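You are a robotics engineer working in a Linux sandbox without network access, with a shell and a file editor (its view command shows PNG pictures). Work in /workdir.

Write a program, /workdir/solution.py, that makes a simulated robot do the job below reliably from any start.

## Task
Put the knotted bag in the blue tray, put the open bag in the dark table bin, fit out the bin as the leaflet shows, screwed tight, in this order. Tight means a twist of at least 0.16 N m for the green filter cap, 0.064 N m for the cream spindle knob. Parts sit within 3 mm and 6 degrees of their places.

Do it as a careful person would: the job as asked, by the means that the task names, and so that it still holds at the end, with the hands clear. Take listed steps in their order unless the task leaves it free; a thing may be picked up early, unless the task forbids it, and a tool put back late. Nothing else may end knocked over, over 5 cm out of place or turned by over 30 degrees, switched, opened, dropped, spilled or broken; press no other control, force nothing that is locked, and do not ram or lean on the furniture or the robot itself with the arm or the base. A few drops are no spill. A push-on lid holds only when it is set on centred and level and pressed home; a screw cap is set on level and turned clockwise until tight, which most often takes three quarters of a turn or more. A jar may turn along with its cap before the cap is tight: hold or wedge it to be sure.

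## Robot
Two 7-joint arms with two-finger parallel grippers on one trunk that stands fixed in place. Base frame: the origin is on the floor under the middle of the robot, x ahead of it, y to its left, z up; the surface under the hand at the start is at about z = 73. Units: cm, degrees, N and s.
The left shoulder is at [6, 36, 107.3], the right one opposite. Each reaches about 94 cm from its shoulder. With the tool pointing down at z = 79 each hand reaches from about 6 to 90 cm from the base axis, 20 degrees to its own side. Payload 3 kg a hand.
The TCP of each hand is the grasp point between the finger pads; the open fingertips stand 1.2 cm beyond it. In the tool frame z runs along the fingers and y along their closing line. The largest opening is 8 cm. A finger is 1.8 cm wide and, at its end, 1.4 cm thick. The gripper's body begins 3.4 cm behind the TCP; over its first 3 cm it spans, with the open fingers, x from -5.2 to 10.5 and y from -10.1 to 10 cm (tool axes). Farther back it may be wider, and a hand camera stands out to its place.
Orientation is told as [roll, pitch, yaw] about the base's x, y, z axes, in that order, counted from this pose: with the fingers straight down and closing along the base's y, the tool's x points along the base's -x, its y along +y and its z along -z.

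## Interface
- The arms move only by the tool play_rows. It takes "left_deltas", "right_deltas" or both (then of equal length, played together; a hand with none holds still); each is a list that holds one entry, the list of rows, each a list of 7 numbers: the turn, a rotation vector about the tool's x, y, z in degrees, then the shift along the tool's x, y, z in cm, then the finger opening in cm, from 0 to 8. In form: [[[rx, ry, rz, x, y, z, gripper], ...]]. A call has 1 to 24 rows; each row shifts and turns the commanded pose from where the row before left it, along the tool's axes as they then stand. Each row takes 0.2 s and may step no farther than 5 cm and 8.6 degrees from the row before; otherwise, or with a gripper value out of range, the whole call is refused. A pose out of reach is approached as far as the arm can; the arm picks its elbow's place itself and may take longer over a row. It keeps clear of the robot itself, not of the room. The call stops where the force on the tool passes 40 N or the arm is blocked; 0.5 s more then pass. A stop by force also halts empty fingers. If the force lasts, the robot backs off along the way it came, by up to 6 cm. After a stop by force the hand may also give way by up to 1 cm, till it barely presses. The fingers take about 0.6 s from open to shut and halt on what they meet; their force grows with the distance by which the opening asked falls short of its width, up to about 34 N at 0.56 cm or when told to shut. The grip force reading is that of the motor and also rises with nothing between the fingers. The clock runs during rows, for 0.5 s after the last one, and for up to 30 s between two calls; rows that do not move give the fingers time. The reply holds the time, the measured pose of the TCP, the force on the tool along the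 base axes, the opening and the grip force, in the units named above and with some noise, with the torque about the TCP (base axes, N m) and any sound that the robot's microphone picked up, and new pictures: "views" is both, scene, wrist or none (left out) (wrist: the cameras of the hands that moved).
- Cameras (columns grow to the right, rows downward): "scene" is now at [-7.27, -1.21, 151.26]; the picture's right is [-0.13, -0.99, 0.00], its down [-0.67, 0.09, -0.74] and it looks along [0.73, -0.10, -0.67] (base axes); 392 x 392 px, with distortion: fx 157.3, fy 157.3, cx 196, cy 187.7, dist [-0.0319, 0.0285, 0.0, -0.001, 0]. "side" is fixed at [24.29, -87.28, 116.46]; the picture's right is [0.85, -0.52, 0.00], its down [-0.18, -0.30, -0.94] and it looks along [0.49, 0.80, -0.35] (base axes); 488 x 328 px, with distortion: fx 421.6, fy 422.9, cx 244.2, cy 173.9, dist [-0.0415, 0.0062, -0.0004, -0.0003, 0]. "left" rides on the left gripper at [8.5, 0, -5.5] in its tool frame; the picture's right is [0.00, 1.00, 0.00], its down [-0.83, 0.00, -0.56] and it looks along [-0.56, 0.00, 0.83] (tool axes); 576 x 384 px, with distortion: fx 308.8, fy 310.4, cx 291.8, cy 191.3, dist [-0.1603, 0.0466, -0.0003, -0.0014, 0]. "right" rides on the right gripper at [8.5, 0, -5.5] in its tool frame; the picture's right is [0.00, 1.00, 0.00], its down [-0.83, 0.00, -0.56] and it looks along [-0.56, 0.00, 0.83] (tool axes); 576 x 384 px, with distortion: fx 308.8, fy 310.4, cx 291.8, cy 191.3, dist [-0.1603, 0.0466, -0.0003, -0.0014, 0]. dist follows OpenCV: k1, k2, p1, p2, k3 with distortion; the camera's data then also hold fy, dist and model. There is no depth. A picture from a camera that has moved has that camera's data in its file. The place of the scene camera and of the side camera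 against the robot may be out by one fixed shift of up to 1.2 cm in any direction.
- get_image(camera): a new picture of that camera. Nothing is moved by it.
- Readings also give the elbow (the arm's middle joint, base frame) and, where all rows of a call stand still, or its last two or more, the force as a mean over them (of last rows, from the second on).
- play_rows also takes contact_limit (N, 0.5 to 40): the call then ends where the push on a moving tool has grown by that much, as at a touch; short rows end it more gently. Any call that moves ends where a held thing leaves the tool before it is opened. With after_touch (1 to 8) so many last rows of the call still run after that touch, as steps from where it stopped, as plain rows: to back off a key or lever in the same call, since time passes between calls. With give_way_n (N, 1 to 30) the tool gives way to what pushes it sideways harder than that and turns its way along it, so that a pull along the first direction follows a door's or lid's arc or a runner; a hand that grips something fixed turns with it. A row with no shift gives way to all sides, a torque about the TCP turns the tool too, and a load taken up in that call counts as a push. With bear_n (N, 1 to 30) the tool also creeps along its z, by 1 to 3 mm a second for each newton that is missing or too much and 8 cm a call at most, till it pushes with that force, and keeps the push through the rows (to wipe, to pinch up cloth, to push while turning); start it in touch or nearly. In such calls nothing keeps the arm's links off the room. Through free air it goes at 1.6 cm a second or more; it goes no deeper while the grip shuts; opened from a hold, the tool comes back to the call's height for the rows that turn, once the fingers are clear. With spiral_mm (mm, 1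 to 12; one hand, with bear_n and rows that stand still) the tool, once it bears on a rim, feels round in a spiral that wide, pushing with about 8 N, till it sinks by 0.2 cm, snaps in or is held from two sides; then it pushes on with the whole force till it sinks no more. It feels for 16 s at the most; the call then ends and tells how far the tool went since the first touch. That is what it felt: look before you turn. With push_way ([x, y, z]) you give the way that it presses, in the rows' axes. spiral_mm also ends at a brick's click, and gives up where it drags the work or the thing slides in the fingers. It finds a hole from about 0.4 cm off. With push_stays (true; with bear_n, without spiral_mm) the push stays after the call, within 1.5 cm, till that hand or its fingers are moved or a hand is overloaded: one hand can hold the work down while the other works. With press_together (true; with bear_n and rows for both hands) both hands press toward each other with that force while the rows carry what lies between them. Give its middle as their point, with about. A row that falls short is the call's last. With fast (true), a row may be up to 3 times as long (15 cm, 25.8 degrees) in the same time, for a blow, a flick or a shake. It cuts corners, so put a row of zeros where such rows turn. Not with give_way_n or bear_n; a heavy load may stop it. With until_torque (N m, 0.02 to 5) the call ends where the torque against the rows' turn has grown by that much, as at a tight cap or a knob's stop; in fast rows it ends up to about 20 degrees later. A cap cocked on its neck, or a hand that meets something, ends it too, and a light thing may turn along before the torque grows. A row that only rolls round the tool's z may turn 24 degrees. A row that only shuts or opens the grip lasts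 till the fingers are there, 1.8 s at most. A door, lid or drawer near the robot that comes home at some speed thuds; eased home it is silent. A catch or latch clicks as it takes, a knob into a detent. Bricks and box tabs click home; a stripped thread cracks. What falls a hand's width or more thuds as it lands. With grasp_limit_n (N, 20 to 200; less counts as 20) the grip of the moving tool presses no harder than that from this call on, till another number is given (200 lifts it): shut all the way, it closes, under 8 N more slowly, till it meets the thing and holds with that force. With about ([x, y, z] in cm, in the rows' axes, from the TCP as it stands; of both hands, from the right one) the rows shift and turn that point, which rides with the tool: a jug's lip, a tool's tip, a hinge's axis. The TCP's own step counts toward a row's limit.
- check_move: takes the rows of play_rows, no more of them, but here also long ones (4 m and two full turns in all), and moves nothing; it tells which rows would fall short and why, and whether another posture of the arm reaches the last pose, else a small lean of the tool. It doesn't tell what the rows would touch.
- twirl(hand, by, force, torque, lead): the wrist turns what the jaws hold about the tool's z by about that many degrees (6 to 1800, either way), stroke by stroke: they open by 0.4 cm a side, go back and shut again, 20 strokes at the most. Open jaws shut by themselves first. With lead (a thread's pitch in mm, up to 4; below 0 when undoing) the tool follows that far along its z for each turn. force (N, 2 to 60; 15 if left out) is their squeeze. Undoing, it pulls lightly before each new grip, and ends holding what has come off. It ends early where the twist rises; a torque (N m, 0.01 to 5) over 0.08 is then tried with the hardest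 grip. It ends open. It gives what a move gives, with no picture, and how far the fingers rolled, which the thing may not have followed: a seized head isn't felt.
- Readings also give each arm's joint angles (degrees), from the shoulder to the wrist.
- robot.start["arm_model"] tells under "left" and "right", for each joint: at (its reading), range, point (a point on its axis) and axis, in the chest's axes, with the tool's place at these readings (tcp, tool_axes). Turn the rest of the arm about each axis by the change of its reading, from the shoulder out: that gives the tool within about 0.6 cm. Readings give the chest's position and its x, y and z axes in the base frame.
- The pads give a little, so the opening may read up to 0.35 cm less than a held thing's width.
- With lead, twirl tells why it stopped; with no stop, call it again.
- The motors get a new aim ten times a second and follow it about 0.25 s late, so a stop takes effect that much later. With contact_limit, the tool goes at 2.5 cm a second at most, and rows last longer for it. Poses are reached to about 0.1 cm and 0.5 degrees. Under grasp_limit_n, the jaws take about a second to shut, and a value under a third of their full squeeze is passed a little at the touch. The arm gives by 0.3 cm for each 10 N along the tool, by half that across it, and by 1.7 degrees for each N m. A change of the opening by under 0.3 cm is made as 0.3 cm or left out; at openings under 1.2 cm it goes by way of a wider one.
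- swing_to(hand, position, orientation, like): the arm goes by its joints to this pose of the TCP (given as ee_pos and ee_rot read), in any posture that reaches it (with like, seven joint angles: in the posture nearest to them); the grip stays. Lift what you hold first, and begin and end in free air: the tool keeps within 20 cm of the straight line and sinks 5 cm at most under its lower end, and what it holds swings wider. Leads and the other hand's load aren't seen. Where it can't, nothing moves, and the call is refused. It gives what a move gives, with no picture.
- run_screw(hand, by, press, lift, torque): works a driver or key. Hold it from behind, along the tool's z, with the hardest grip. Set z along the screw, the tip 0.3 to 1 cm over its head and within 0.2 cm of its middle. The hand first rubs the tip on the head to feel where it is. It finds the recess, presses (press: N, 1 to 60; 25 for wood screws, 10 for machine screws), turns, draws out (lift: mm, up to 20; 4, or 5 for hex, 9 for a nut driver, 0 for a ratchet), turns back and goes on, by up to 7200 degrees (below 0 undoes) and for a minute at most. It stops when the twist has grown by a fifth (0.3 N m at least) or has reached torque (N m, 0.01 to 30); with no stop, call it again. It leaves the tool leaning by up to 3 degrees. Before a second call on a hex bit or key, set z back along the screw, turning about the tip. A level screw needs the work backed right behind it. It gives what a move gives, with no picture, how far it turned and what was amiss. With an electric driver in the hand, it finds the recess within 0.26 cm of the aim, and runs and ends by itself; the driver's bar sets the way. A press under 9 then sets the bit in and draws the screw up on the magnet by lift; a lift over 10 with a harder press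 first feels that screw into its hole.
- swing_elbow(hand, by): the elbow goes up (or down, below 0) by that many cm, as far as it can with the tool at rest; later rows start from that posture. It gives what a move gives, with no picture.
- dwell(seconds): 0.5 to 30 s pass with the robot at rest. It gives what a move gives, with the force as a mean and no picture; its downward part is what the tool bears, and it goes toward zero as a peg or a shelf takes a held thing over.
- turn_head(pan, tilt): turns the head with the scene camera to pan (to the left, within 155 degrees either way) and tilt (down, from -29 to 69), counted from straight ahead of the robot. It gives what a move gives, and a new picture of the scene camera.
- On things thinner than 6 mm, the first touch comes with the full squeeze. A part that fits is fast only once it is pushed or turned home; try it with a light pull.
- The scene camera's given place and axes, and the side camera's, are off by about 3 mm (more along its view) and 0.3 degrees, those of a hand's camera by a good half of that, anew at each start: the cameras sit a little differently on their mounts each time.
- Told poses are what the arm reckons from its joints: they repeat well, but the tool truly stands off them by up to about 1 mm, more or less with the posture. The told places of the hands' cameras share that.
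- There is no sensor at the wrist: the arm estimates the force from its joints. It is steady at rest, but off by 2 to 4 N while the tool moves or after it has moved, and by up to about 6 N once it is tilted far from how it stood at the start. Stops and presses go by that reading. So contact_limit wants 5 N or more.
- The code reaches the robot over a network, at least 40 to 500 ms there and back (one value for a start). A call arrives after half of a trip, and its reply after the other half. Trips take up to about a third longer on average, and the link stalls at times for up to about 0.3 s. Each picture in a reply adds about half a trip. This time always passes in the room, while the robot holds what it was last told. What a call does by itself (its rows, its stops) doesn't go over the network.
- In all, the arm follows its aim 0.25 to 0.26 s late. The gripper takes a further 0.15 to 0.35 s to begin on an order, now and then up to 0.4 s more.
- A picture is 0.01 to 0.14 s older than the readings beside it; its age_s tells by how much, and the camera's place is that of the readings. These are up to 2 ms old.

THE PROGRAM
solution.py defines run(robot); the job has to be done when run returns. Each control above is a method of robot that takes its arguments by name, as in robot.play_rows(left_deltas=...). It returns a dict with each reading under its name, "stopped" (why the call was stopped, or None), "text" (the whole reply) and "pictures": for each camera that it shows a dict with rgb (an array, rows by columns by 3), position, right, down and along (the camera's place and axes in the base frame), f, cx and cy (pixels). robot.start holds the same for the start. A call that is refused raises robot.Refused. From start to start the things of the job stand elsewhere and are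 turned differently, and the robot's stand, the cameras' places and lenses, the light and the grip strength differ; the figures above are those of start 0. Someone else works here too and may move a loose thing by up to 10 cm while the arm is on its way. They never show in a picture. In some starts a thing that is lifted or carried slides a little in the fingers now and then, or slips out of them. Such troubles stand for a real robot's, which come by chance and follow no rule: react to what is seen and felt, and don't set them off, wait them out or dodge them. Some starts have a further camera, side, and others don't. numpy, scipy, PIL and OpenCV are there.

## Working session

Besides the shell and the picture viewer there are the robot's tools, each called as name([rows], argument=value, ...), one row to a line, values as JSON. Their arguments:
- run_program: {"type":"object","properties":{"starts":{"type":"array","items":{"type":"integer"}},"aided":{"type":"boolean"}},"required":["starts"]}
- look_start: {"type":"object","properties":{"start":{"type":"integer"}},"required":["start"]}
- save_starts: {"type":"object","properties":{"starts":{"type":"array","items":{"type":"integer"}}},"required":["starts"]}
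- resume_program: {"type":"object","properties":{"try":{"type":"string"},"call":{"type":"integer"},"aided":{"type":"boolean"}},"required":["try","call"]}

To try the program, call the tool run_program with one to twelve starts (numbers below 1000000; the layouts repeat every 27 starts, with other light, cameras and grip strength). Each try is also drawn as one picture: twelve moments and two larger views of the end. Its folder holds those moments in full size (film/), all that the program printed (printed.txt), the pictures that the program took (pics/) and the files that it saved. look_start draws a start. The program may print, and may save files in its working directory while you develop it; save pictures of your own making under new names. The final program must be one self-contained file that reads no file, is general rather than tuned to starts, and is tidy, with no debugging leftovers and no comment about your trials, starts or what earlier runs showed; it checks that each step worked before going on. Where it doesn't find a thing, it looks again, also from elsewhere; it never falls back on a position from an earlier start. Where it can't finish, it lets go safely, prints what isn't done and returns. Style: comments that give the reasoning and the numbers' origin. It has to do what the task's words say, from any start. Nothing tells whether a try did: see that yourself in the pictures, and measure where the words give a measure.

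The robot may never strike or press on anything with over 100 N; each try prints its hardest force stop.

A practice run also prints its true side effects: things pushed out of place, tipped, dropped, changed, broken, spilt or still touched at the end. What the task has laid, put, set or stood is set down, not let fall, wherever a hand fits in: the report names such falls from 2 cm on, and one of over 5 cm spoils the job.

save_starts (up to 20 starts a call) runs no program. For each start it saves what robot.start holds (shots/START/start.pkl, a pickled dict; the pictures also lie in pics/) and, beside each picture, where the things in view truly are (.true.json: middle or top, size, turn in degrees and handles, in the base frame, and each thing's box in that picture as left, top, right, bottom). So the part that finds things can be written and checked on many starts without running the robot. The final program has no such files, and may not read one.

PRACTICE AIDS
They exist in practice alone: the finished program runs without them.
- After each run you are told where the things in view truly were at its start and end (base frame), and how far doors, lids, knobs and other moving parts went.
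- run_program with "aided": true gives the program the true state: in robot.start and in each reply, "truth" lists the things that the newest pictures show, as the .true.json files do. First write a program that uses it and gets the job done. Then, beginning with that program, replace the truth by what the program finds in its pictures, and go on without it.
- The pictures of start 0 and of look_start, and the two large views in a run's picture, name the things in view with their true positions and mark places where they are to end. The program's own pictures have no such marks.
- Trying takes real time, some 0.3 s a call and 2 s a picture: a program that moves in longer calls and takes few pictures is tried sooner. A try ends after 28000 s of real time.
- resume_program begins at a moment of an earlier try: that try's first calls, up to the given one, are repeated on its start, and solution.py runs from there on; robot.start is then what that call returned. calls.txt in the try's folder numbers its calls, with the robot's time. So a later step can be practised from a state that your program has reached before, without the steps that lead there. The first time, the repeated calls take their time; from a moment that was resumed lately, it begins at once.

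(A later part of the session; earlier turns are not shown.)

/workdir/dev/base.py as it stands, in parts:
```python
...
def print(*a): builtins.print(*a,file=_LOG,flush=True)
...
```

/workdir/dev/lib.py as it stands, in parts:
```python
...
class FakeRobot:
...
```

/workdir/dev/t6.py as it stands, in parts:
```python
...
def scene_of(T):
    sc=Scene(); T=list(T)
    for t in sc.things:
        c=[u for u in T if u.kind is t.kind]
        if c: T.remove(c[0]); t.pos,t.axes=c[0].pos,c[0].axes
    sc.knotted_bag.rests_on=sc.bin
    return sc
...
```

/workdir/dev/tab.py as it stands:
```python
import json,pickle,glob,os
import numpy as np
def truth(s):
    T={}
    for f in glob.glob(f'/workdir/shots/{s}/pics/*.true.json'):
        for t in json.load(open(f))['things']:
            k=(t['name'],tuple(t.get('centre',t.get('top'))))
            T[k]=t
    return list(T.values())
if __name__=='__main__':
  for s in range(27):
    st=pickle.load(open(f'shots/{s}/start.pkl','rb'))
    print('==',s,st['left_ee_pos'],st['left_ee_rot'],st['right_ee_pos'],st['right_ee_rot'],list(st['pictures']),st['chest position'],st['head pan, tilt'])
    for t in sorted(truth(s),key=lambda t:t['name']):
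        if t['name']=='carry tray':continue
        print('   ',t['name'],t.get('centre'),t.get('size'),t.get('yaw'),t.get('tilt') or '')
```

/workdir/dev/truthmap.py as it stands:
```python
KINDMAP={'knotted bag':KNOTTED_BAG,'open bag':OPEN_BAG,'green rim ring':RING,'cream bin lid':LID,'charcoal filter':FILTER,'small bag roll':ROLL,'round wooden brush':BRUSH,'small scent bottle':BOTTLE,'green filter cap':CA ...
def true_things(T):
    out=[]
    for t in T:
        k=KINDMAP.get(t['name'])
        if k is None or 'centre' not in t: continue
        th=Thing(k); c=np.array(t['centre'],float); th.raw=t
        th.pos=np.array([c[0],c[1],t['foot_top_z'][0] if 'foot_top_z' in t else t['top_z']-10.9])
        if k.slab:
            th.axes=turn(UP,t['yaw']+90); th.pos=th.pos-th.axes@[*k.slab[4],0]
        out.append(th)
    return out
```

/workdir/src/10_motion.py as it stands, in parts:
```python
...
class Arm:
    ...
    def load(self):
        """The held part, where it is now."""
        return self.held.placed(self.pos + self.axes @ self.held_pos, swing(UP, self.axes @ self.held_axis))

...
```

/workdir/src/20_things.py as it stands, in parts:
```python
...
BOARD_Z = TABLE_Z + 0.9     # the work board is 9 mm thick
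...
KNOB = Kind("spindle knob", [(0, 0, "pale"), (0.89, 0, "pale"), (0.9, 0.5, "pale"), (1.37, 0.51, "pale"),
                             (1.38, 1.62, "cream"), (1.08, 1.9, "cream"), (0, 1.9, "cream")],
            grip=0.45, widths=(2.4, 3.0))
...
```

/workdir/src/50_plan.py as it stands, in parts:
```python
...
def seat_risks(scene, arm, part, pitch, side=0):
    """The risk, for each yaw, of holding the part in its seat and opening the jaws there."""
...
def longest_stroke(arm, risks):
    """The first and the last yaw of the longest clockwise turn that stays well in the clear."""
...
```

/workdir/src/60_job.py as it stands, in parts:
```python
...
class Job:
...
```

```bash
cd /workdir && cat dev/hook.py dev/build.sh dev/lib.py dev/ed.py dev/short.py dev/lg.sh; ls dev runs
```

```text
# ======== development only
import pickle, time, traceback, builtins
np.set_printoptions(precision=2, suppress=True, linewidth=250)
_LOG = open('log.txt', 'w'); _REC = []; _S = {'truth': [], 'n': 0, 'clock': 0, 'last': {}}
def log(*a): builtins.print(f"[{_S['n']} {_S['clock']:.0f}s]", *a, file=_LOG, flush=True)
_NAMES = {'knotted bag':'knotted bag','open bag':'open bag','rim ring':'green rim ring','lid':'cream bin lid','filter':'charcoal filter','bag roll':'small bag roll','brush':'round wooden brush','scent bottle':'small scent bottle','filter cap':'green filter cap','spindle knob':'cream spindle knob','tray':'blue tray','bin':'dark table bin'}
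def _true(thing, pos=None, raw=False):
    pos = thing.pos if pos is None else pos
    if pos is None: return ''
    c = []
    for t in _S['truth']:
        if t['name'] == _NAMES[thing.name] and 'centre' in t:
            p = np.array([*t['centre'][:2], t['foot_top_z'][0] if 'foot_top_z' in t else t.get('top_z', 0) - 10.9])
            if thing.kind.slab: p = p - turn(UP, t['yaw'] + 90) @ [*thing.kind.slab[4], 0]
            c.append((np.linalg.norm(p - pos), p, t))
    if not c: return ''
    _, p, t = min(c, key=lambda x: x[0])
    if raw: return p, t
    return f"ERR {pos - p} yaw {t.get('yaw')} tilt {t.get('tilt', '')}"
class _Spy:
    def __init__(s, r): s.r = r; s.start = r.start; s.Refused = r.Refused
    def __getattr__(s, name):
        def call(**k):
            r = getattr(s.r, name)(**k); _S['n'] += 1; _S['clock'] = r.get('clock', _S['clock'])
            h = k.get('hand') or ('left' if 'left_deltas' in k else 'right'); rows = k.get(h + '_deltas', [[]])[0]
            extra = [l for l in r['text'].split('\n') if not l.startswith(('left_', 'right_', 'chest', 'head', 'clock', 'left joints', 'right joints', 'picture', 'stops so far')) and l.strip()]
            extra = ['TOUCH' if 'changed by as much as was asked' in l and 'force' in l else l for l in extra]
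            o = {a: b for a, b in k.items() if 'deltas' not in a}
            if r.get('truth'): _S['truth'] = r['truth']
            a = _S['job'].arm
            q = a.held is not None and not a.held.seated and h == a.side and _true(a.held, a.load.pos - a.pos + r[h + '_ee_pos'], True)
            if q:
                ro, pi, ya = r[h + '_ee_rot']; rel = (np.array(q[1]['centre']) - r[h + '_ee_pos']) @ tool_axes(ya, pi, ro)
                if _S.get('rel') is None: _S['rel'] = rel
                if np.linalg.norm(rel - _S['rel']) > (.8 if a.held.kind in BAGS else .25):
                    log('SLIDE', a.held.name, rel - _S['rel'], 'pitch', pi, 'tilt', q[1].get('tilt'), 'at', np.array(q[1]['centre']), 'Fz', r[h + '_ft_force'][2]); _S['rel'] = rel
            elif a.held is None:
                _S['rel'] = None
                if 'grasp_limit_n' in k and _S.get('step') is not None and rows[0][6] == 0:
                    q = _true(_S['job'].scene.parts[_S['step']], None, True); ro, pi, ya = r[h + '_ee_rot']
                    if q: _S['rel'] = (np.array(q[1]['centre']) - r[h + '_ee_pos']) @ tool_axes(ya, pi, ro)
            o.pop('push_way', None)
            log('    .', h[0], len(rows), np.array(r[h + '_ee_pos']), np.array(r[h + '_ee_rot']), 'F', np.array(r[h + '_ft_force']), 'T', r[h + '_wrist_torque'], 'w', r[h + '_gripper_width'], *[f'{a[:7]}={b}' for a, b in o.items()], *extra)
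            return r
        return call
def _wrap(owner, name, after=None, before=None):
    f = owner[name] if isinstance(owner, dict) else getattr(owner, name)
    def g(*a, **k):
        try: before and before(*a, **k)
        except Exception as e: log('HOOK', name, repr(e))
        t0 = time.process_time(); r = f(*a, **k); _S['dt'] = time.process_time() - t0
        try: after and after(r, *a, **k)
        except Exception as e: log('HOOK', name, repr(e))
        return r
    if isinstance(owner, dict): owner[name] = g
    else: setattr(owner, name, g)
def _rec(v, a):
    sc = _S['job'].scene
    _REC.append(dict(n=_S['n'], side=a.side, pic=a.picture, pos=a.pos, axes=a.axes, width=a.width, mount=a.mount, hue=a.board_hue, truth=_S['truth'],
                     held=a.held and (a.held.name, a.held_pos.copy(), a.held_axis.copy()), step=_S.get('step'),
                     scene=[(t.name, t.pos, t.axes, t.rests_on and sc.things.index(t.rests_on)) for t in sc.things]))
_wrap(Arm, 'look', _rec)
_wrap(globals(), 'calibrate_camera', lambda r, a: log('calib', a.side, a.mount - CAMERA_MOUNT, r, a.board_hue))
_wrap(globals(), 'fit_edges', lambda r, *a, **k: _S.update(found=r[2]))
_wrap(Scene, 'fit', lambda r, s, t, v, pos, *a, **k: _S.get('quiet') or log('  fit', t.name, len(v), f"merit {r[0]:.2f} edges {_S['found']:.2f}", r[1], 'd', r[1] - pos, 'axis', r[2][:, 2], f"yaw {np.degrees(np.arctan2(r[2][1,0],r[2][0,0])):.1f}", _true(t, r[1])))
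_wrap(Scene, 'search', lambda r, s, t, v, *k: log(' search', t.name, r, k, f"{_S['dt']:.1f}s"))
_wrap(Scene, 'make_out', lambda r, s, t, v, *a: (_S.update(quiet=0), log(' make_out', t.name, len(v), *a, *[(round(f.merit, 2), f.pos, f.axes[:, 2]) for f in r[:2]], f"{_S['dt']:.1f}s", r and _true(t, r[0].pos))), lambda *a: _S.update(quiet=1))
_wrap(Job, 'choose_grip', lambda r, j, p: log(' grip', p.name, r and (r.arm.side, round(float(r.cost), 2), r.opening, r.arm.angles(p.axes @ r.axes).round(), r.pitch, r.yaw and float(r.yaw)), f"{_S['dt']:.1f}s"))
def _held(r, a, v):
    q = _true(a.held, a.load.pos, True)
    log('  held', a.held.name, 'd', r[0] - a.held_pos, f"tilt {np.degrees(np.cross(a.held_axis, r[1])[1]):.1f}", *(('TRUE d', (q[0] - a.load.pos) @ a.axes, q[1].get('tilt')) if q else ()))
_wrap(globals(), 'fit_load', _held)
_wrap(Job, 'fit', before=lambda j, p: (log('STEP', p.name), _S.update(step=j.scene.parts.index(p))))
_wrap(Job, 'stroke', lambda r, j, p, *a, **k: k.get('pieces') and log('  torques', p.name, p.turned, r))
_wrap(Job, 'insert', lambda r, j, y: log('  inserted', j.arm.held.name, 'off', j.arm.load.pos - j.arm.held.home, 'feels', _S['feel']), before=lambda *a: _S.update(feel=0))
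_wrap(Arm, 'feel', before=lambda *a, **k: _S.update(feel=_S.get('feel', 0) + 1))
for _n in ('survey', 'hunt', 'sight_seat', 'screw', 'recover', 'set_aside', 'draw_nearer'):
    _wrap(Job, _n, before=lambda *a, _n=_n, **k: log(' ' + _n, *[x.name for x in a if isinstance(x, Thing)]))
_wrap(Job, 'let_go', before=lambda *a, **k: log(' leave '))
_wrap(Trouble, '__init__', before=lambda s, *a: log('TROUBLE', *a))
_wrap(Job, '__init__', before=lambda j, r: _S.update(job=j))
_run = run
def run(robot):
    try:
        _run(_Spy(robot))
    except BaseException:
        log(traceback.format_exc()[-900:]); builtins.print("CRASH")
    finally:
        log('END cpu', round(time.process_time()))
        pickle.dump(dict(start={k: v for k, v in robot.start.items() if k != 'pictures'}, rec=_REC), open('views.pkl', 'wb'))
#!/bin/sh
# build.sh [dev files...]
cd /workdir; cat src/*.py "$@" > solution.py; python -c "import ast;ast.parse(open('/workdir/solution.py').read())"; wc -l solution.py
import os; os.environ['OPENBLAS_NUM_THREADS']='1'
import sys,glob,pickle,json; sys.path.insert(0,'/workdir/dev')
for _f in sorted(glob.glob('/workdir/src/*.py')): exec(compile(open(_f).read(),_f,'exec'))
from tab import truth
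exec(open('/workdir/dev/truthmap.py').read())
class FakeRobot:
    def __init__(s,st): s.start=st
def calib(pic,arm):
    arm.mount=CAMERA_MOUNT; v=View(pic,arm)
    fr=[np.r_[v.axes[:,i]*k,0,0,0] for i,k in((0,.5),(1,.5),(2,.8))]
    p,_,q=fit_edges([v],edges_of_fingertips,arm.pos,arm.axes,fr,3)
    arm.mount=CAMERA_MOUNT+(arm.pos-p)@arm.axes; return q
def draw(v,P,centre=None,half=None,size=300,g=.8,txt=''):
    uv=v.project(P) if len(P) else np.zeros((0,2))
    c=(uv.max(0)+uv.min(0))/2 if centre is None else centre; half=half or max(14,np.ptp(uv,axis=0).max()*.62); sc=size/2/half
    M=np.array([[-sc,0,size/2+sc*c[0]],[0,-sc,size/2+sc*c[1]]])
    im=cv2.warpAffine(v.image,M,(size,size),flags=cv2.INTER_CUBIC); im=(255*(np.clip(im,0,255)/255.)**g).astype(np.uint8)
    for u in uv@M[:,:2].T+M[:,2]: cv2.circle(im,(int(round(u[0])),int(round(u[1]))),1,(255,0,0),-1)
    cv2.putText(im,txt,(2,12),0,.4,(255,255,0))
    return im
def save(f,ims,cols):
    ims=list(ims)
    while len(ims)%cols: ims.append(np.zeros_like(ims[0]))
    cv2.imwrite(f,np.vstack([np.hstack(ims[i:i+cols]) for i in range(0,len(ims),cols)])[:,:,::-1])
np.set_printoptions(precision=2,suppress=True,linewidth=200)
def load_survey(s,run='008'):
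    d=pickle.load(open(f'/workdir/runs/{run}_start{s}/views.pkl','rb')); R=FakeRobot(d['start'])
    arms={h:Arm(R,h) for h in('left','right')}; views=[]; T={}
    for r in d['rec']:
        for t in r['truth']: T[(t['name'],tuple(t.get('centre',t.get('top'))))]=t
    for i,r in enumerate(d['rec']):
        a=arms[r['side']]; a.pos,a.axes,a.width=r['pos'],r['axes'],r['width']
        if i<2: calib(r['pic'],a)
        else: views.append(View(r['pic'],a))
    return views,true_things(T.values()),arms
def sethue(views,arms):
    G=np.array([(x,y,BOARD_Z) for x in np.arange(60,89,1.) for y in np.arange(-36,37,1.)])
    for v0,v1 in((views[0],views[2]),(views[1],views[3])):
        h=v0.sample(v0.tones,v0.project(G[v0.shows(G,[])])[None])[0][:,1:]
        n=(np.abs(h[:,None]-h[None,::5]).max(2)<.02).sum(1); c=h[n.argmax()]; c=np.median(h[np.abs(h-c).max(1)<.03],axis=0)
        del v0.tones; v0.board_hue=v1.board_hue=c
class Rec:
    def __init__(s,run):
        d=pickle.load(open(f'/workdir/runs/{run}/views.pkl','rb')); s.R=FakeRobot(d['start']); s.rec=d['rec']
    def __iter__(s): return (s.get(r) for r in s.rec)
    def at(s,n): return s.get([r for r in s.rec if r['n']==n][0])
    def get(s,r):
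        a=Arm(s.R,r['side']); a.pos,a.axes,a.width,a.mount,a.board_hue=r['pos'],r['axes'],r['width'],r['mount'],r['hue']
        sc=Scene()
        pool=list(sc.things); sc.things=[pool.pop([t.name for t in pool].index(x[0])) for x in r['scene']]
        for t,(n,p,ax,on) in zip(sc.things,r['scene']): t.pos,t.axes,t.rests_on=p,ax,None if on is None else sc.things[on]
        part=None if r['step'] is None else sc.parts[r['step']]
        if r['held']:
            a.held,a.held_pos,a.held_axis=part,*r['held'][1:]; part.pos=None
        v=View(r['pic'],a); v.in_hand=[a.load] if a.held else []
        return r,a,sc,part,v
def sub(f,*pairs):
    f='/workdir/'+f; s=open(f).read()
    for a,b in zip(pairs[::2],pairs[1::2]):
        assert s.count(a)==1,(f,a,s.count(a)); s=s.replace(a,b)
    open(f,'w').write(s)
def between(f,a,b,new):
    f='/workdir/'+f; s=open(f).read(); assert s.count(a)==1,(a,s.count(a)); i=s.index(a); j=s.index(b,i) if b else len(s)
    open(f,'w').write(s[:i]+new+s[j:])

THREADS[KNOB] = THREADS[KNOB]._replace(twist=-1)
_screw0 = Job.screw
def _screw(s, p, pitch):
    if p.kind is KNOB:
        t = THREADS[KNOB]; THREADS[KNOB] = t._replace(length=130.); p.seat = (*p.seat[:2], 8.6)
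        try: return _screw0(s, p, pitch)
        finally: THREADS[KNOB] = t; p.turned = 3000
    return _screw0(s, p, pitch)
Job.screw = _screw
# lg.sh RUN [from-call to-call] ; with a range also the single calls
if [ -n "$2" ]; then awk -v a=$2 -v b=$3 '{n=substr($1,2)+0} n>=a&&n<=b' $1/log.txt; else grep -v '\]     \. ' $1/log.txt; fi | sed 's/np.float64//g; s/array//g; s/, /,/g; s/  */ /g; s/\[ /[/g; s/ \]/]/g; s/\([ \[,-]\)0\./\1./g' | cut -c1-${W:-200}
dev:
base.py
build.sh
cam.py
ch.sh
cheat.py
cm.py
e1.py
e2.py
e3.py
e4.py
e5.py
ed.py
fit.py
fs.py
hook.py
lay.py
lg.sh
lib.py
mont.py
ov.py
ov2.py
r1.py
r2.py
r3.py
ref.py
s1.py
short.py
t1.py
t10.py
t11.py
t12.py
t13.py
t14.py
t15.py
t16.py
t2.py
t3.py
t4.py
t5.py
t6.py
t7.py
t8.py
t9.py
tab.py
tab.txt
tq.py
truthmap.py
tt.py
tw.py
x1.py

runs:
003_start0
004_start0
005_start0
006_start0
007_start0
008_start0
008_start1
008_start10
008_start11
008_start2
008_start3
008_start4
008_start5
008_start6
008_start7
008_start8
008_start9
009_start0
010_start0
011_start4
012_start6
013_start6
014_start6
015_start12
015_start8
016_start12
017_start12
018_start0
018_start12
018_start6
018_start8
019_start0
019_start12
019_start6
019_start8
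020_start10
020_start13
020_start17
020_start22
020_start26
020_start3
020_start5
020_start9
```

```bash
cd /workdir; for s in 5 26 3 13 22; do echo == $s; grep -E "STEP spindle|grip spindle|STEP brush" runs/020_start$s/log.txt | cut -c1-170; done
```

```text
== 5
[263 561s] STEP spindle knob
[263 561s]  grip spindle knob ('right', -0.17, 5.0, array([90., 20.,  0.]), None, None) 1.7s
[274 591s]  grip spindle knob ('right', 2.27, 5.6, array([ 85., -30.,   0.]), -30, 85.0) 0.2s
[623 1248s] STEP spindle knob
[623 1248s]  grip spindle knob ('right', 1.94, 5.6, array([ 80., -40.,   0.]), -40, 90.0) 0.2s
[647 1326s] STEP spindle knob
[647 1326s]  grip spindle knob ('right', 1.94, 5.6, array([ 80., -40.,   0.]), -40, 90.0) 0.3s
[670 1388s] STEP spindle knob
[670 1388s]  grip spindle knob ('right', 1.92, 5.6, array([ 80., -40.,   0.]), -40, 90.0) 0.2s
[704 1445s] STEP spindle knob
[704 1445s]  grip spindle knob ('right', 0.72, 5.6, array([ 90., -25.,   0.]), -25, 110.0) 0.7s
[708 1457s]  grip spindle knob ('right', 0.72, 5.6, array([ 90., -25.,   0.]), -25, 110.0) 0.7s
[850 1786s] STEP brush
[891 1898s] STEP brush
[936 2032s] STEP brush
== 26
[232 484s] STEP spindle knob
[232 484s]  grip spindle knob ('right', 2.25, 5.6, array([ 85., -30.,   0.]), -30, 85.0) 0.2s
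[640 1173s] STEP spindle knob
[640 1173s]  grip spindle knob ('right', 1.92, 5.6, array([ 80., -40.,   0.]), -40, 90.0) 0.2s
[668 1214s] STEP spindle knob
[668 1214s]  grip spindle knob ('right', 0.74, 5.6, array([ 95., -25.,   0.]), -25, 110.0) 0.6s
[793 1506s] STEP brush
== 3
[211 457s] STEP spindle knob
[211 457s]  grip spindle knob ('right', 1.06, 5.6, array([100., -25.,   0.]), -25, 115.0) 0.5s
[394 832s] STEP spindle knob
[394 832s]  grip spindle knob ('right', 0.85, 5.6, array([125., -25.,   0.]), -25, 110.0) 0.7s
[539 1152s] STEP brush
== 13
[196 467s] STEP spindle knob
[196 467s]  grip spindle knob ('right', 0.91, 5.6, array([125., -25.,   0.]), -25, 125.0) 0.5s
[352 843s] STEP spindle knob
[352 843s]  grip spindle knob ('right', 1.45, 5.6, array([40., 25.,  0.]), 25, -70.0) 0.7s
[553 1289s] STEP brush
== 22
[197 409s] STEP spindle knob
[197 409s]  grip spindle knob ('right', 0.91, 5.6, array([125., -25.,   0.]), -25, 125.0) 0.5s
[405 816s] STEP spindle knob
[405 816s]  grip spindle knob ('right', 0.87, 5.6, array([105., -25.,   0.]), -25, 110.0) 0.6s
[566 1164s] STEP brush
```

```bash
cd /workdir && cat dev/t6.py dev/tw.py dev/fs.py; python dev/tw.py runs/020_start{5,26,3,13,22}
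```

```text
# planner on all true layouts
from lib import *
import time,sys
from multiprocessing import Pool
def scene_of(T):
    sc=Scene(); T=list(T)
    for t in sc.things:
        c=[u for u in T if u.kind is t.kind]
        if c: T.remove(c[0]); t.pos,t.axes=c[0].pos,c[0].axes
    sc.knotted_bag.rests_on=sc.bin
    return sc
def one(s):
    st=pickle.load(open(f'/workdir/shots/{s}/start.pkl','rb')); j=Job(FakeRobot(st)); j.scene=sc=scene_of(true_things(truth(s))); out=f'{s}: '; t0=time.time()
    if sc.bin.pos is None: sc.bin.pos=np.r_[sc.knotted_bag.pos[:2],BOARD_Z]
    for p in sc.parts:
        if p.pos is not None:
            g=j.choose_grip(p)
            for _ in range(5):
              if p.kind is LID and (g is None or g.cost>.6):
                d=plan_drag(sc,j.arms[0],p)
                if d: p.pos=p.pos+d[1]; out+=f'DRAG{d[1][:2]}{j.arms[0].angles(d[2]).round()}'; g=j.choose_grip(p)
            out+=f'{p.name[-3:]} {g.arm.side[0]}{g.cost:.1f},{g.pitch},{g.pick_yaw:.0f},{g.put_yaw:.0f}' if g else p.name+' NONE!!!'
            out+=f'>{longest_stroke(g.arm,seat_risks(sc,g.arm,p,g.pitch))[1]:.0f} ' if g and p.kind in THREADS else ' '
        p.pos,p.axes,p.rests_on=p.home,np.eye(3),p.host
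    return out+f'{time.time()-t0:.0f}s'
if __name__=='__main__': print('\n'.join(Pool(2).map(one,eval(sys.argv[1]))))
import re,sys,numpy as np
for f in sys.argv[1:]:
    L=[(l.split('torques')[1].split()[1],float(l.split('torques')[1].split()[2]),np.array(re.findall(r'float64\((.*?)\)',l),float)) for l in open(f+'/log.txt') if 'torques' in l and 'File' not in l]
    print(f[-8:],*[f"{a[0]}{a[1]:.0f}:{np.mean(np.sort(b[2])[-3:]-np.sort(a[2])[-3:]):.2f}/{np.mean(b[2][2:]-a[2][2:]):.2f}" for a,b in zip(L[::2],L[1::2])])
# summary of fits in logs
import re,sys,numpy as np,collections
D=collections.defaultdict(list)
for f in sys.argv[1:]:
    ph='survey'
    for l in open(f+'/log.txt'):
        if 'STEP' in l: ph='take'; st=l.split('STEP')[1].strip()
        elif 'sight_seat' in l and 'File' not in l: ph='seat:'+st
        elif '] ' in l and ' leave ' in l: ph='leave'
        m=re.search(r'fit (.*?) (\d+) merit (\S+) edges (\S+) .*ERR \[(.*?)\]',l)
        if m:
            e=np.array(m[5].split(),float)
            if np.linalg.norm(e)<2: D[(m[1],ph)].append([float(m[3]),float(m[4]),*e])
np.set_printoptions(precision=2,suppress=True)
for k in sorted(D):
    a=np.array(D[k]); print(*k,len(a),f'merit {a[:,0].min():.2f}/{a[:,0].mean():.2f} edges {a[:,1].min():.2f}/{a[:,1].mean():.2f} err {np.hypot(a[:,2],a[:,3]).mean():.2f}/{np.hypot(a[:,2],a[:,3]).max():.2f} z {a[:,4].mean():.2f}'.replace('0.','.'))
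0_start5 cap540:0.32/0.33 knob2155:0.23/0.25 knob2175:0.22/0.15
_start26 cap560:0.33/0.33 knob2160:-0.09/-0.12 knob2200:0.00/-0.08 knob2240:-0.01/-0.01 knob2265:-0.23/-0.16
0_start3 cap540:0.26/0.36 cap705:0.30/0.29 knob2160:0.20/0.21 knob2160:0.26/0.26
_start13 cap560:0.50/0.36 knob2145:0.24/0.14 knob2160:0.28/0.33
_start22 cap560:0.40/0.43 knob2145:0.10/0.08 knob2230:0.13/0.09 knob2315:0.11/0.10 knob2400:0.19/0.10 knob2160:0.16/0.08 knob2250:0.24/0.20
```

```bash
cd /workdir/dev && cat > t17.py <<'E'
from lib import *
from t6 import scene_of
for s in (5,26,9,11,0,3,13):
    st=pickle.load(open(f'/workdir/shots/{s}/start.pkl','rb')); j=Job(FakeRobot(st)); j.scene=sc=scene_of(true_things(truth(s)))
    if sc.bin.pos is None: sc.bin.pos=np.r_[sc.knotted_bag.pos[:2],BOARD_Z]
    print(s,sc.bin.pos,round(np.degrees(np.arctan2(sc.bin.axes[1,0],sc.bin.axes[0,0]))))
    for p in sc.parts:
        if p.kind is KNOB:
            for arm in j.arms:
                o=[(pi,*longest_stroke(arm,seat_risks(sc,arm,p,pi))) for pi in range(-55,56,5)]
                print('  ',arm.side[0],*[f'{pi}:{a:.0f}/{a-b:.0f}' for pi,a,b in o if a-b>10])
        p.pos,p.axes,p.rests_on=p.home,np.eye(3),p.host
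E
python t17.py; cat lay.py | head -30; python lay.py 2>/dev/null | head -40
```

```text
5 [78.1  8.5 73.9] 0
   l
   r -55:90/25 -50:90/30 -45:90/25 -40:90/25 -35:90/25 -30:85/20 35:-90/20 40:-90/20 45:-90/20 50:-90/20 55:-90/20
   l 20:-130/15 25:-120/25 30:-120/30 35:-120/30 40:-125/25 45:-125/30 50:-125/30 55:-130/25
   r -55:105/55 -50:105/55 -45:110/60 -40:115/85 -35:115/65 -30:110/60 -25:110/75 20:-70/15 25:-70/30 30:-70/40 35:-65/45 40:-65/45 45:-70/40 50:-75/35 55:-75/35
26 [78.1  8.5 73.9] 0
   l
   r -55:90/25 -50:90/30 -45:90/25 -40:90/25 -35:90/25 -30:85/20 35:-90/20 40:-90/20 45:-90/20 50:-90/20 55:-90/20
   l 20:-130/15 25:-120/25 30:-120/30 35:-120/30 40:-125/25 45:-125/30 50:-125/30 55:-130/25
   r -55:105/55 -50:105/55 -45:110/60 -40:115/85 -35:115/65 -30:110/60 -25:110/75 20:-70/15 25:-70/30 30:-70/40 35:-65/45 40:-65/45 45:-70/40 50:-75/35 55:-75/35
9 [78.1 -1.5 73.9] 0
   l
   r -55:95/30 -50:95/35 -45:100/35 -40:100/35 -35:100/35 -30:100/35 -25:100/30 25:-80/25 30:-80/30 35:-80/30 40:-80/30 45:-80/30 50:-85/25 55:-85/25
   l
   r -55:105/65 -50:110/65 -45:110/65 -40:115/70 -35:115/70 -30:115/70 -25:110/70 20:-70/15 25:-70/40 30:-65/45 35:-65/45 40:-65/45 45:-70/40 50:-70/40 55:-75/35
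11 [78.1 -1.5 73.9] 0
   l
   r -55:95/30 -50:95/35 -45:100/35 -40:100/35 -35:100/35 -30:100/35 -25:100/30 25:-80/25 30:-80/30 35:-80/30 40:-80/30 45:-80/30 50:-85/25 55:-85/25
   l
   r -55:105/65 -50:110/65 -45:110/65 -40:115/70 -35:115/70 -30:115/70 -25:110/70 20:-70/15 25:-70/40 30:-65/45 35:-65/45 40:-65/45 45:-70/40 50:-70/40 55:-75/35
0 [73.1 -6.5 73.9] 0
   l
   r -55:115/50 -50:115/55 -45:120/55 -40:125/60 -35:130/65 -30:135/70 -25:135/65 20:-95/15 25:-40/70 30:-45/65 35:-50/60 40:-55/55 45:-60/50 50:-65/45 55:-65/45
   l
   r -55:105/80 -50:110/75 -45:110/70 -40:115/70 -35:115/70 -30:115/70 -25:110/65 20:-70/15 25:-70/40 30:-65/45 35:-65/45 40:-65/45 45:-70/40 50:-70/40 55:-75/35
3 [73.1  8.5 73.9] 0
   l
   r -55:105/40 -50:110/50 -45:110/45 -40:110/45 -35:115/50 -30:115/50 -25:115/45 25:-65/35 30:-65/45 35:-65/45 40:-70/40 45:-70/40 50:-70/40 55:-75/35
   l 20:-130/15 25:-90/55 30:-95/55 35:-105/45 40:-105/45 45:-110/45 50:-115/40 55:-115/40
   r -55:105/60 -50:110/60 -45:110/55 -40:115/60 -35:115/60 -30:115/60 -25:110/60 20:-70/15 25:-70/40 30:-65/45 35:-65/45 40:-65/45 45:-70/40 50:-70/40 55:-75/35
13 [73.1  3.5 73.9] 0
   l
   r -55:110/45 -50:115/55 -45:115/50 -40:115/50 -35:120/55 -30:125/60 -25:125/55 25:-55/50 30:-55/55 35:-60/50 40:-65/45 45:-65/45 50:-65/45 55:-70/40
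   l 20:-130/15 25:-115/30 30:-115/35 35:-120/30 40:-120/30 45:-125/30 50:-125/30 55:-125/30
   r -55:105/65 -50:110/65 -45:110/60 -40:115/65 -35:115/65 -30:115/65 -25:110/60 20:-70/15 25:-70/40 30:-65/45 35:-65/45 40:-65/45 45:-70/40 50:-70/40 55:-75/35
import sys; sys.path.insert(0,'dev')
from tab import truth
import numpy as np, cv2
S=5
M=np.full((5*260,6*500//1,3),255,np.uint8)[:, :1500]
M=np.full((9*230,1500,3),255,np.uint8)
for s in range(27):
    T=truth(s)
    b=[t for t in T if t['name']=='knotted bag']
    if b: o=np.array(b[0]['centre'][:2])-[0,5.5]
    else:
        b=[t for t in T if t['name']=='open bag']; o=np.array(b[0]['centre'][:2])-[-7.5,20]
    row=f"{s:2d} bin {o} | "
    ox,oy=250+500*(s%3),115+230*(s//3)
    P=lambda d:(int(ox-d[1]*S),int(oy-d[0]*S))
    cv2.rectangle(M,P((7.2,13)),P((-7.2,-13)),(80,80,80),1); cv2.circle(M,P((0,5.5)),int(6.3*S),(0,0,0),1)
    cv2.rectangle(M,P((19.5,41)),P((-17.5,-40)),(180,180,180),1)
    cv2.putText(M,f'{s} {o}',(ox-240,oy-100),0,0.5,(0,0,0))
    for n,ab,r,c in [('blue tray','tray',6.5,(255,0,0)),('open bag','bag',5,(0,200,0)),('cream bin lid','lid',6.7,(150,150,150)),('green rim ring','ring',7,(0,200,100)),('charcoal filter','flt',1.5,(0,0,0)),('green filter cap','cap',2.45,(0,200,150)),('small bag roll','roll',1.75,(0,150,0)),('cream spindle knob','knob',1.4,(0,0,255)),('round wooden brush','brush',2,(0,120,220)),('small scent bottle','btl',1.6,(200,200,0))]:
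        for t in T:
            if t['name']==n:
                d=np.array(t['centre'][:2])-o
                if ab not in('tray','bag','lid') or True: row+=f"{ab}({d[0]:.1f},{d[1]:.1f}{',T%d'%t['tilt'] if t.get('tilt') else ''}) "
                cv2.circle(M,P(d),int(r*S),c,-1 if r<3 else 1)
    print(row)
cv2.imwrite('v/lay.png',M)
 0 bin [ 73.1 -12. ] | tray(-7.5,34.2) bag(-7.5,20.0) lid(12.0,18.3) ring(8.8,40.6) flt(-12.2,-12.8) cap(-10.5,-26.0) roll(2.5,-18.0) roll(2.5,-26.0) knob(11.9,-12.3) knob(8.6,-37.4) brush(-10.2,-38.0) btl(1.5,-34.0) 
 1 bin [73.1  3. ] | tray(-7.5,34.2) bag(-7.5,20.0) lid(12.0,18.3) ring(8.9,38.8) flt(-11.9,-16.5) cap(-10.5,-26.0) roll(-15.1,-6.7) roll(0.5,-28.2) knob(0.3,-16.9) knob(-4.5,-26.0) brush(6.7,-37.0) btl(1.5,-34.0) 
 2 bin [73.1  3. ] | tray(-7.5,34.2) bag(-7.5,20.0) lid(12.0,18.3) ring(10.5,33.7) flt(-15.2,-18.1) cap(9.7,-38.0) roll(13.8,-13.4) roll(2.5,-26.0) knob(-14.7,-6.7) knob(-4.5,-26.0) brush(-6.4,-37.7) btl(1.5,-34.0) 
 3 bin [73.1  3. ] | tray(-7.5,34.2) bag(-7.5,20.0) lid(12.0,18.3) ring(11.9,42.8,T7) flt(-15.9,-11.0) cap(-10.5,-26.0) roll(14.6,-13.3) roll(1.2,-26.8) knob(-15.9,-19.9) knob(-2.6,-19.5) brush(-8.5,-34.0) btl(1.5,-34.0) 
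 4 bin [73.1 -2. ] | tray(-7.5,34.2) bag(-7.5,20.0) lid(12.0,18.3) ring(13.5,43.3,T6) flt(-7.1,-17.7) cap(-10.5,-26.0) roll(-16.4,-16.5) roll(2.5,-26.0) knob(-1.6,-17.1) knob(-4.5,-26.0) brush(-5.0,-38.3) btl(1.5,-34.0) 
 5 bin [78.1  3. ] | tray(-7.5,34.2) bag(-7.5,20.0) lid(12.0,18.3) ring(11.4,37.6) flt(-14.4,-6.7) cap(-10.5,-26.0) roll(2.5,-18.0) roll(2.5,-26.0) knob(-8.0,-17.6) knob(-4.5,-26.0) brush(-3.9,-37.4) btl(1.1,-31.4) 
 6 bin [73.1 -2. ] | tray(-7.5,34.2) bag(-7.5,20.0) lid(12.0,18.3) ring(10.5,33.7) flt(0.8,-16.0) cap(-10.5,-26.0) roll(-15.9,-15.8) roll(2.5,-26.0) knob(-4.5,-18.0) knob(3.2,-38.5) brush(-9.8,-38.6) btl(-2.1,-30.6) 
 7 bin [73.1  3. ] | tray(-7.5,34.2) bag(-7.5,20.0) lid(12.0,18.3) ring(10.9,39.2) flt(-13.1,-15.2) cap(-10.5,-26.0) roll(11.8,-13.6) roll(2.5,-26.0) knob(-4.5,-18.0) knob(-4.5,-26.0) brush(-6.0,-38.7) btl(1.0,-31.3) 
 8 bin [73.1 -2. ] | tray(-7.5,34.2) bag(-7.5,20.0) lid(12.0,18.3) ring(11.3,36.9) flt(11.3,-12.1) cap(-10.5,-26.0) roll(-14.3,-10.3) roll(2.5,-26.0) knob(-12.0,-38.4) knob(-6.0,-39.1) brush(-10.6,-19.8) btl(1.5,-34.0) 
 9 bin [78.1 -7. ] | tray(-7.5,34.2) bag(-7.5,20.0) lid(12.0,18.3) ring(9.2,42.7,T7) flt(-11.3,-12.0) cap(-10.5,-26.0) roll(2.5,-18.0) roll(2.5,-26.0) knob(-9.6,-17.3) knob(-4.5,-26.0) brush(-9.1,-38.2) btl(1.3,-30.9) 
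10 bin [73.1 -2. ] | tray(-7.5,34.2) bag(-7.5,20.0) lid(12.0,18.3) ring(12.8,40.4) flt(-15.8,-19.0) cap(-10.5,-26.0) roll(2.5,-18.0) roll(-2.3,-28.6) knob(-10.6,-12.8) knob(-2.2,-23.5) brush(-8.5,-34.0) btl(-0.4,-34.4) 
11 bin [78.1 -7. ] | tray(-7.5,34.2) bag(-7.5,20.0) lid(12.0,18.3) ring(10.5,33.7) flt(-11.2,-11.4) cap(-10.5,-26.0) roll(-10.6,-17.8) roll(2.5,-26.0) knob(-14.1,-2.3) knob(-7.2,-39.5) brush(8.5,-37.9) btl(1.5,-34.0) 
12 bin [73.1 -2. ] | tray(-7.5,34.2) bag(-7.5,20.0) lid(12.0,18.3) ring(10.5,33.7) flt(-3.9,-18.6) cap(-10.5,-26.0) roll(-15.6,-13.0) roll(2.5,-26.0) knob(-17.3,-35.5) knob(-4.5,-26.0) brush(-8.5,-34.0) btl(1.5,-34.0) 
13 bin [73.1 -2. ] | tray(-7.5,34.2) bag(-7.5,20.0) lid(12.0,18.3) ring(12.2,39.3) flt(-13.1,-16.8) cap(-10.5,-26.0) roll(-14.4,-6.8) roll(2.5,-26.0) knob(-4.5,-18.0) knob(-1.0,-39.5) brush(-8.5,-34.0) btl(-2.5,-26.5) 
14 bin [73.1 -2. ] | tray(-7.5,34.2) bag(-7.5,20.0) lid(12.0,18.3) ring(12.9,37.4) flt(-12.2,-17.0) cap(-10.5,-26.0) roll(2.5,-18.0) roll(0.1,-28.9) knob(-4.0,-16.2) knob(9.7,-39.0) brush(-8.5,-34.0) btl(-1.9,-34.4) 
15 bin [73.1 -2. ] | tray(-7.5,34.2) bag(-7.5,20.0) lid(12.0,18.3) ring(12.2,36.1) flt(-14.9,-5.0) cap(-10.5,-26.0) roll(-10.7,-17.5) roll(2.5,-26.0) knob(14.2,-11.9) knob(-4.5,-26.0) brush(-0.3,-19.9) btl(1.5,-34.0) 
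16 bin [73.1 -2. ] | tray(-7.5,34.2) bag(-7.5,20.0) lid(12.0,18.3) ring(11.1,40.1) flt(-15.9,-7.6) cap(7.2,-37.8) roll(-15.6,-15.3) roll(2.5,-26.0) knob(13.3,-12.7) knob(-4.5,-26.0) brush(-8.5,-34.0) btl(0.9,-31.6) 
17 bin [ 73.1 -12. ] | tray(-7.5,34.2) bag(-7.5,20.0) lid(12.0,18.3) ring(9.3,43.4,T6) flt(-12.5,-12.3) cap(-4.5,-19.3) roll(2.5,-18.0) roll(2.5,-26.0) knob(-14.8,-18.7) knob(-1.9,-39.6) brush(-11.2,-37.9) btl(1.5,-34.0) 
18 bin [73.1 -2. ] | tray(-7.5,34.2) bag(-7.5,20.0) lid(12.0,18.3) ring(11.2,38.9) flt(-15.3,-7.2) cap(-10.5,-26.0) roll(-15.2,-18.6) roll(1.3,-26.3) knob(-4.5,-18.0) knob(-10.0,-20.6) brush(-4.4,-38.0) btl(1.5,-34.0) 
19 bin [73.1 -2. ] | tray(-7.5,34.2) bag(-7.5,20.0) lid(12.0,18.3) ring(10.5,33.7) flt(-16.7,-7.6) cap(-10.5,-26.0) roll(-4.6,-17.1) roll(1.6,-29.2) knob(-11.6,-19.7) brush(-10.4,-38.9) btl(1.5,-34.0) 
20 bin [73.1 -2. ] | tray(-7.5,34.2) bag(-7.5,20.0) lid(12.0,18.3) ring(11.0,36.2) flt(-12.6,-39.4) cap(-10.5,-26.0) roll(-11.3,-14.0) roll(2.5,-26.0) knob(11.9,-12.6) knob(-4.6,-20.9) brush(-8.5,-34.0) btl(1.5,-34.0) 
21 bin [73.1 -2. ] | tray(-7.5,34.2) bag(-7.5,20.0) lid(12.0,18.3) ring(12.6,40.4) flt(12.0,-14.0) cap(-10.5,-26.0) roll(-17.0,-15.0) roll(2.5,-26.0) knob(-11.8,-20.5) knob(1.8,-39.4) brush(-5.9,-37.5) btl(1.5,-34.0) 
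22 bin [73.1 -2. ] | tray(-7.5,34.2) bag(-7.5,20.0) lid(12.0,18.3) ring(10.0,36.7) flt(-15.9,-39.3) cap(-10.5,-26.0) roll(-7.9,-18.8) roll(-0.7,-27.8) knob(-15.7,-16.6) knob(2.5,-39.6) brush(-9.0,-38.4) btl(1.5,-34.0) 
23 bin [73.1 -7. ] | tray(-7.5,34.2) bag(-7.5,20.0) lid(12.0,18.3) ring(9.2,39.5) flt(-10.5,-18.0) cap(-10.5,-26.0) roll(-13.2,-11.6) roll(2.5,-26.0) knob(-2.5,-18.7) knob(-4.5,-26.0) brush(-8.5,-34.0) btl(0.3,-32.9) 
24 bin [73.1 -2. ] | tray(-7.5,34.2) bag(-7.5,20.0) lid(12.0,18.3) ring(9.7,37.4) flt(-15.9,-13.6) cap(-3.5,-19.3) roll(2.5,-18.0) roll(2.5,-26.0) knob(-14.4,-0.8) knob(3.6,-39.1) brush(-9.6,-37.0) btl(-1.1,-31.4) 
25 bin [ 73.1 -12. ] | tray(-7.5,34.2) bag(-7.5,20.0) lid(12.0,18.3) ring(10.9,36.0) flt(-13.0,-19.2) cap(-10.5,-26.0) roll(2.5,-18.0) roll(2.5,-26.0) knob(15.0,-12.4) knob(-4.5,-26.0) brush(-8.5,-34.0) btl(0.4,-31.7) 
26 bin [78.1  3. ] | tray(-7.5,34.2) bag(-7.5,20.0) lid(12.0,18.3) ring(10.7,41.3,T8) flt(-10.5,-18.0) cap(-10.5,-26.0) roll(2.5,-18.0) roll(2.5,-26.0) knob(-14.1,-11.2) knob(-4.3,-20.6) brush(-8.5,-34.0) btl(1.5,-34.0) 
```

```bash
cd /workdir && sh dev/lg.sh runs/020_start26 258 276 | cut -c1-150; echo; sh dev/lg.sh runs/020_start26 500 509 | cut -c1-150; echo;  sh dev/lg.sh runs/020_start3 300 309 | cut -c1-150
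```

```text
[258 533s] . r 1 [81.6 -1.76 84.13] [-.1 -29.6 84.8] F [.2 .6 1.3] T [-.06,.4,.07] w 2.74 grasp_l=20
[259 535s] . r 6 [81.59 -1.75 84.12] [.3 -29.9 64.6] F [-3.3 -.3 6.6] T [.06,.33,-.13] w 2.74 bear_n=7.0
[260 536s] . r 1 [81.59 -1.75 84.12] [.3 -29.8 64.7] F [-.1 1. 2.2] T [.07,.27,-.15] w 2.74
[261 538s] . r 4 [81.6 -1.77 84.18] [-.1 -29.6 84.8] F [.5 -.1 -.7] T [.37,.34,-.13] w 3.72
[262 540s] . r 1 [81.63 -1.78 84.21] [-.2 -29.7 84.9] F [.4 -.2 -1.4] T [.46,.45,-.11] w 2.62 grasp_l=20
[263 541s] . r 6 [81.6 -1.76 84.19] [. -30.1 64.9] F [-3.1 -1.6 7.2] T [.18,.39,-.13] w 2.62 bear_n=7.0
[264 542s] . r 1 [81.61 -1.76 84.19] [-.1 -30. 65.] F [-.8 -.8 3.2] T [.16,.26,-.1] w 2.62
[265 544s] . r 4 [81.57 -1.77 84.11] [.2 -29.6 84.9] F [-.8 . 1.6] T [.04,.24,-.06] w 3.72
[266 546s] . r 1 [81.6 -1.78 84.07] [.2 -29.6 84.7] F [-1.7 -.5 1.1] T [.19,.09,-.11] w 2.74 grasp_l=20
[267 548s] . r 6 [81.58 -1.75 84.05] [.1 -30.1 64.7] F [-1.2 -1.5 5.6] T [.37,.47,-.11] w 2.74 bear_n=7.0
[268 548s] . r 1 [81.59 -1.75 84.05] [.1 -30. 64.7] F [-.5 -.9 2.3] T [.38,.41,-.11] w 2.74
[269 550s] . r 4 [81.53 -1.72 84.11] [. -29.7 85.4] F [-1.1 -.3 .1] T [.29,.19,-.34] w 3.72
[270 552s] . r 1 [81.58 -1.77 84.13] [. -29.7 85.3] F [.8 -1.2 -.1] T [.28,.33,-.29] w 2.66 grasp_l=20
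[271 554s] . r 6 [81.57 -1.75 84.11] [.1 -29.9 65.] F [-4. -.7 7.6] T [.25,.02,-.18] w 2.66 bear_n=7.0
[272 554s] . r 1 [81.56 -1.75 84.11] [.2 -29.9 65.1] F [-1.9 -.1 3.5] T [.3,.03,-.17] w 2.66
[273 556s] . r 4 [81.61 -1.71 84.06] [. -29.9 85.2] F [-.6 .1 .1] T [.08,.25,-.1] w 3.76
[274 558s] . r 1 [81.6 -1.76 84.1] [. -29.9 85.1] F [.5 -2.3 -.2] T [.35,.32,.01] w 2.7 grasp_l=20
[275 559s] . r 3 [81.59 -1.75 84.09] [.1 -30.1 65.] F [1.4 1. .] T [.28,.13,.0] w 2.7
[276 561s] . r 4 [81.64 -1.81 84.24] [-.1 -29.8 85.2] F [-.1 .5 -.6] T [.04,.26,-.12] w 3.72

[500 929s] . r 3 [81.64 -1.74 83.82] [. -30.2 65.3] F [3.2 -.8 -.7] T [.34,.33,.05] w 2.58
[501 931s] . r 4 [81.59 -1.78 83.84] [.1 -29.7 84.8] F [-1.5 -.9 -.9] T [.32,-.02,-.15] w 3.69
[502 932s] . r 1 [81.54 -1.74 83.78] [. -29.7 84.7] F [-1.2 -1.2 -.4] T [.34,.13,-.06] w 2.74 grasp_l=20
[503 934s] . r 3 [81.61 -1.78 83.78] [.1 -29.8 64.9] F [3.5 .9 -.3] T [.2,.16,-.02] w 2.74
[504 936s] . r 4 [81.55 -1.67 83.83] [-.1 -30. 85.] F [.7 .2 1.] T [.18,.34,-.18] w 3.72
[505 938s] . r 1 [81.56 -1.68 83.78] [. -30. 84.9] F [-.7 .1 .6] T [.19,.29,-.29] w 2.62 grasp_l=20
[506 939s] . r 3 [81.64 -1.71 83.76] [.1 -30.2 65.2] F [4.4 1.4 2.8] T [.13,.21,-.14] w 2.62
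[507 941s] . r 4 [81.49 -1.76 83.79] [.4 -29.9 84.5] F [-.3 1.8 .] T [.01,.2,-.15] w 3.72
[508 943s] . r 1 [81.53 -1.77 83.79] [.4 -29.9 84.4] F [-.7 1.7 .3] T [.07,.12,-.19] w 2.7 grasp_l=20
[509 945s] . r 3 [81.62 -1.78 83.77] [-.1 -30.1 64.8] F [4.2 -.5 -.4] T [.41,.3,.12] w 2.7

[300 645s] . r 6 [76.52 -1.69 83.86] [. -25.1 70.1] F [2.6 3.3 1.1] T [-.28,-.11,.08] w 2.57
[301 648s] . r 8 [76.39 -1.74 83.95] [.5 -25. 115.1] F [.5 2.4 2.] T [-.25,-.02,.18] w 3.68
[302 649s] . r 1 [76.41 -1.71 83.95] [.5 -25. 115.] F [1.8 2.5 1.9] T [-.22,-.01,.0] w 2.57 grasp_l=20
[303 652s] . r 6 [76.49 -1.71 83.92] [.4 -25.3 69.6] F [5.2 .2 1.4] T [-.19,.04,.09] w 2.57
[304 655s] . r 8 [76.42 -1.77 83.86] [. -24.9 115.1] F [. 1.5 1.5] T [-.21,.05,.12] w 3.68
[305 657s] . r 1 [76.4 -1.75 83.84] [-.1 -24.9 115.1] F [.1 1.6 1.4] T [-.21,.04,.13] w 2.57 grasp_l=20
[306 659s] . r 6 [76.47 -1.73 83.83] [-.1 -25. 70.3] F [2.9 2.7 1.9] T [-.21,.18,.05] w 2.57
[307 661s] . r 7 [76.34 -1.69 83.86] [.2 -24.8 115.] F [.5 2. 1.8] T [-.36,-.09,.19] w 3.68
[308 663s] . r 1 [76.41 -1.74 83.84] [.3 -24.8 114.8] F [-2. 1.4 .7] T [-.2,.01,.04] w 2.57 grasp_l=20
[309 665s] . r 6 [76.49 -1.72 83.83] [. -25.1 69.9] F [4.1 .9 2.7] T [-.19,-.13,.05] w 2.57
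```

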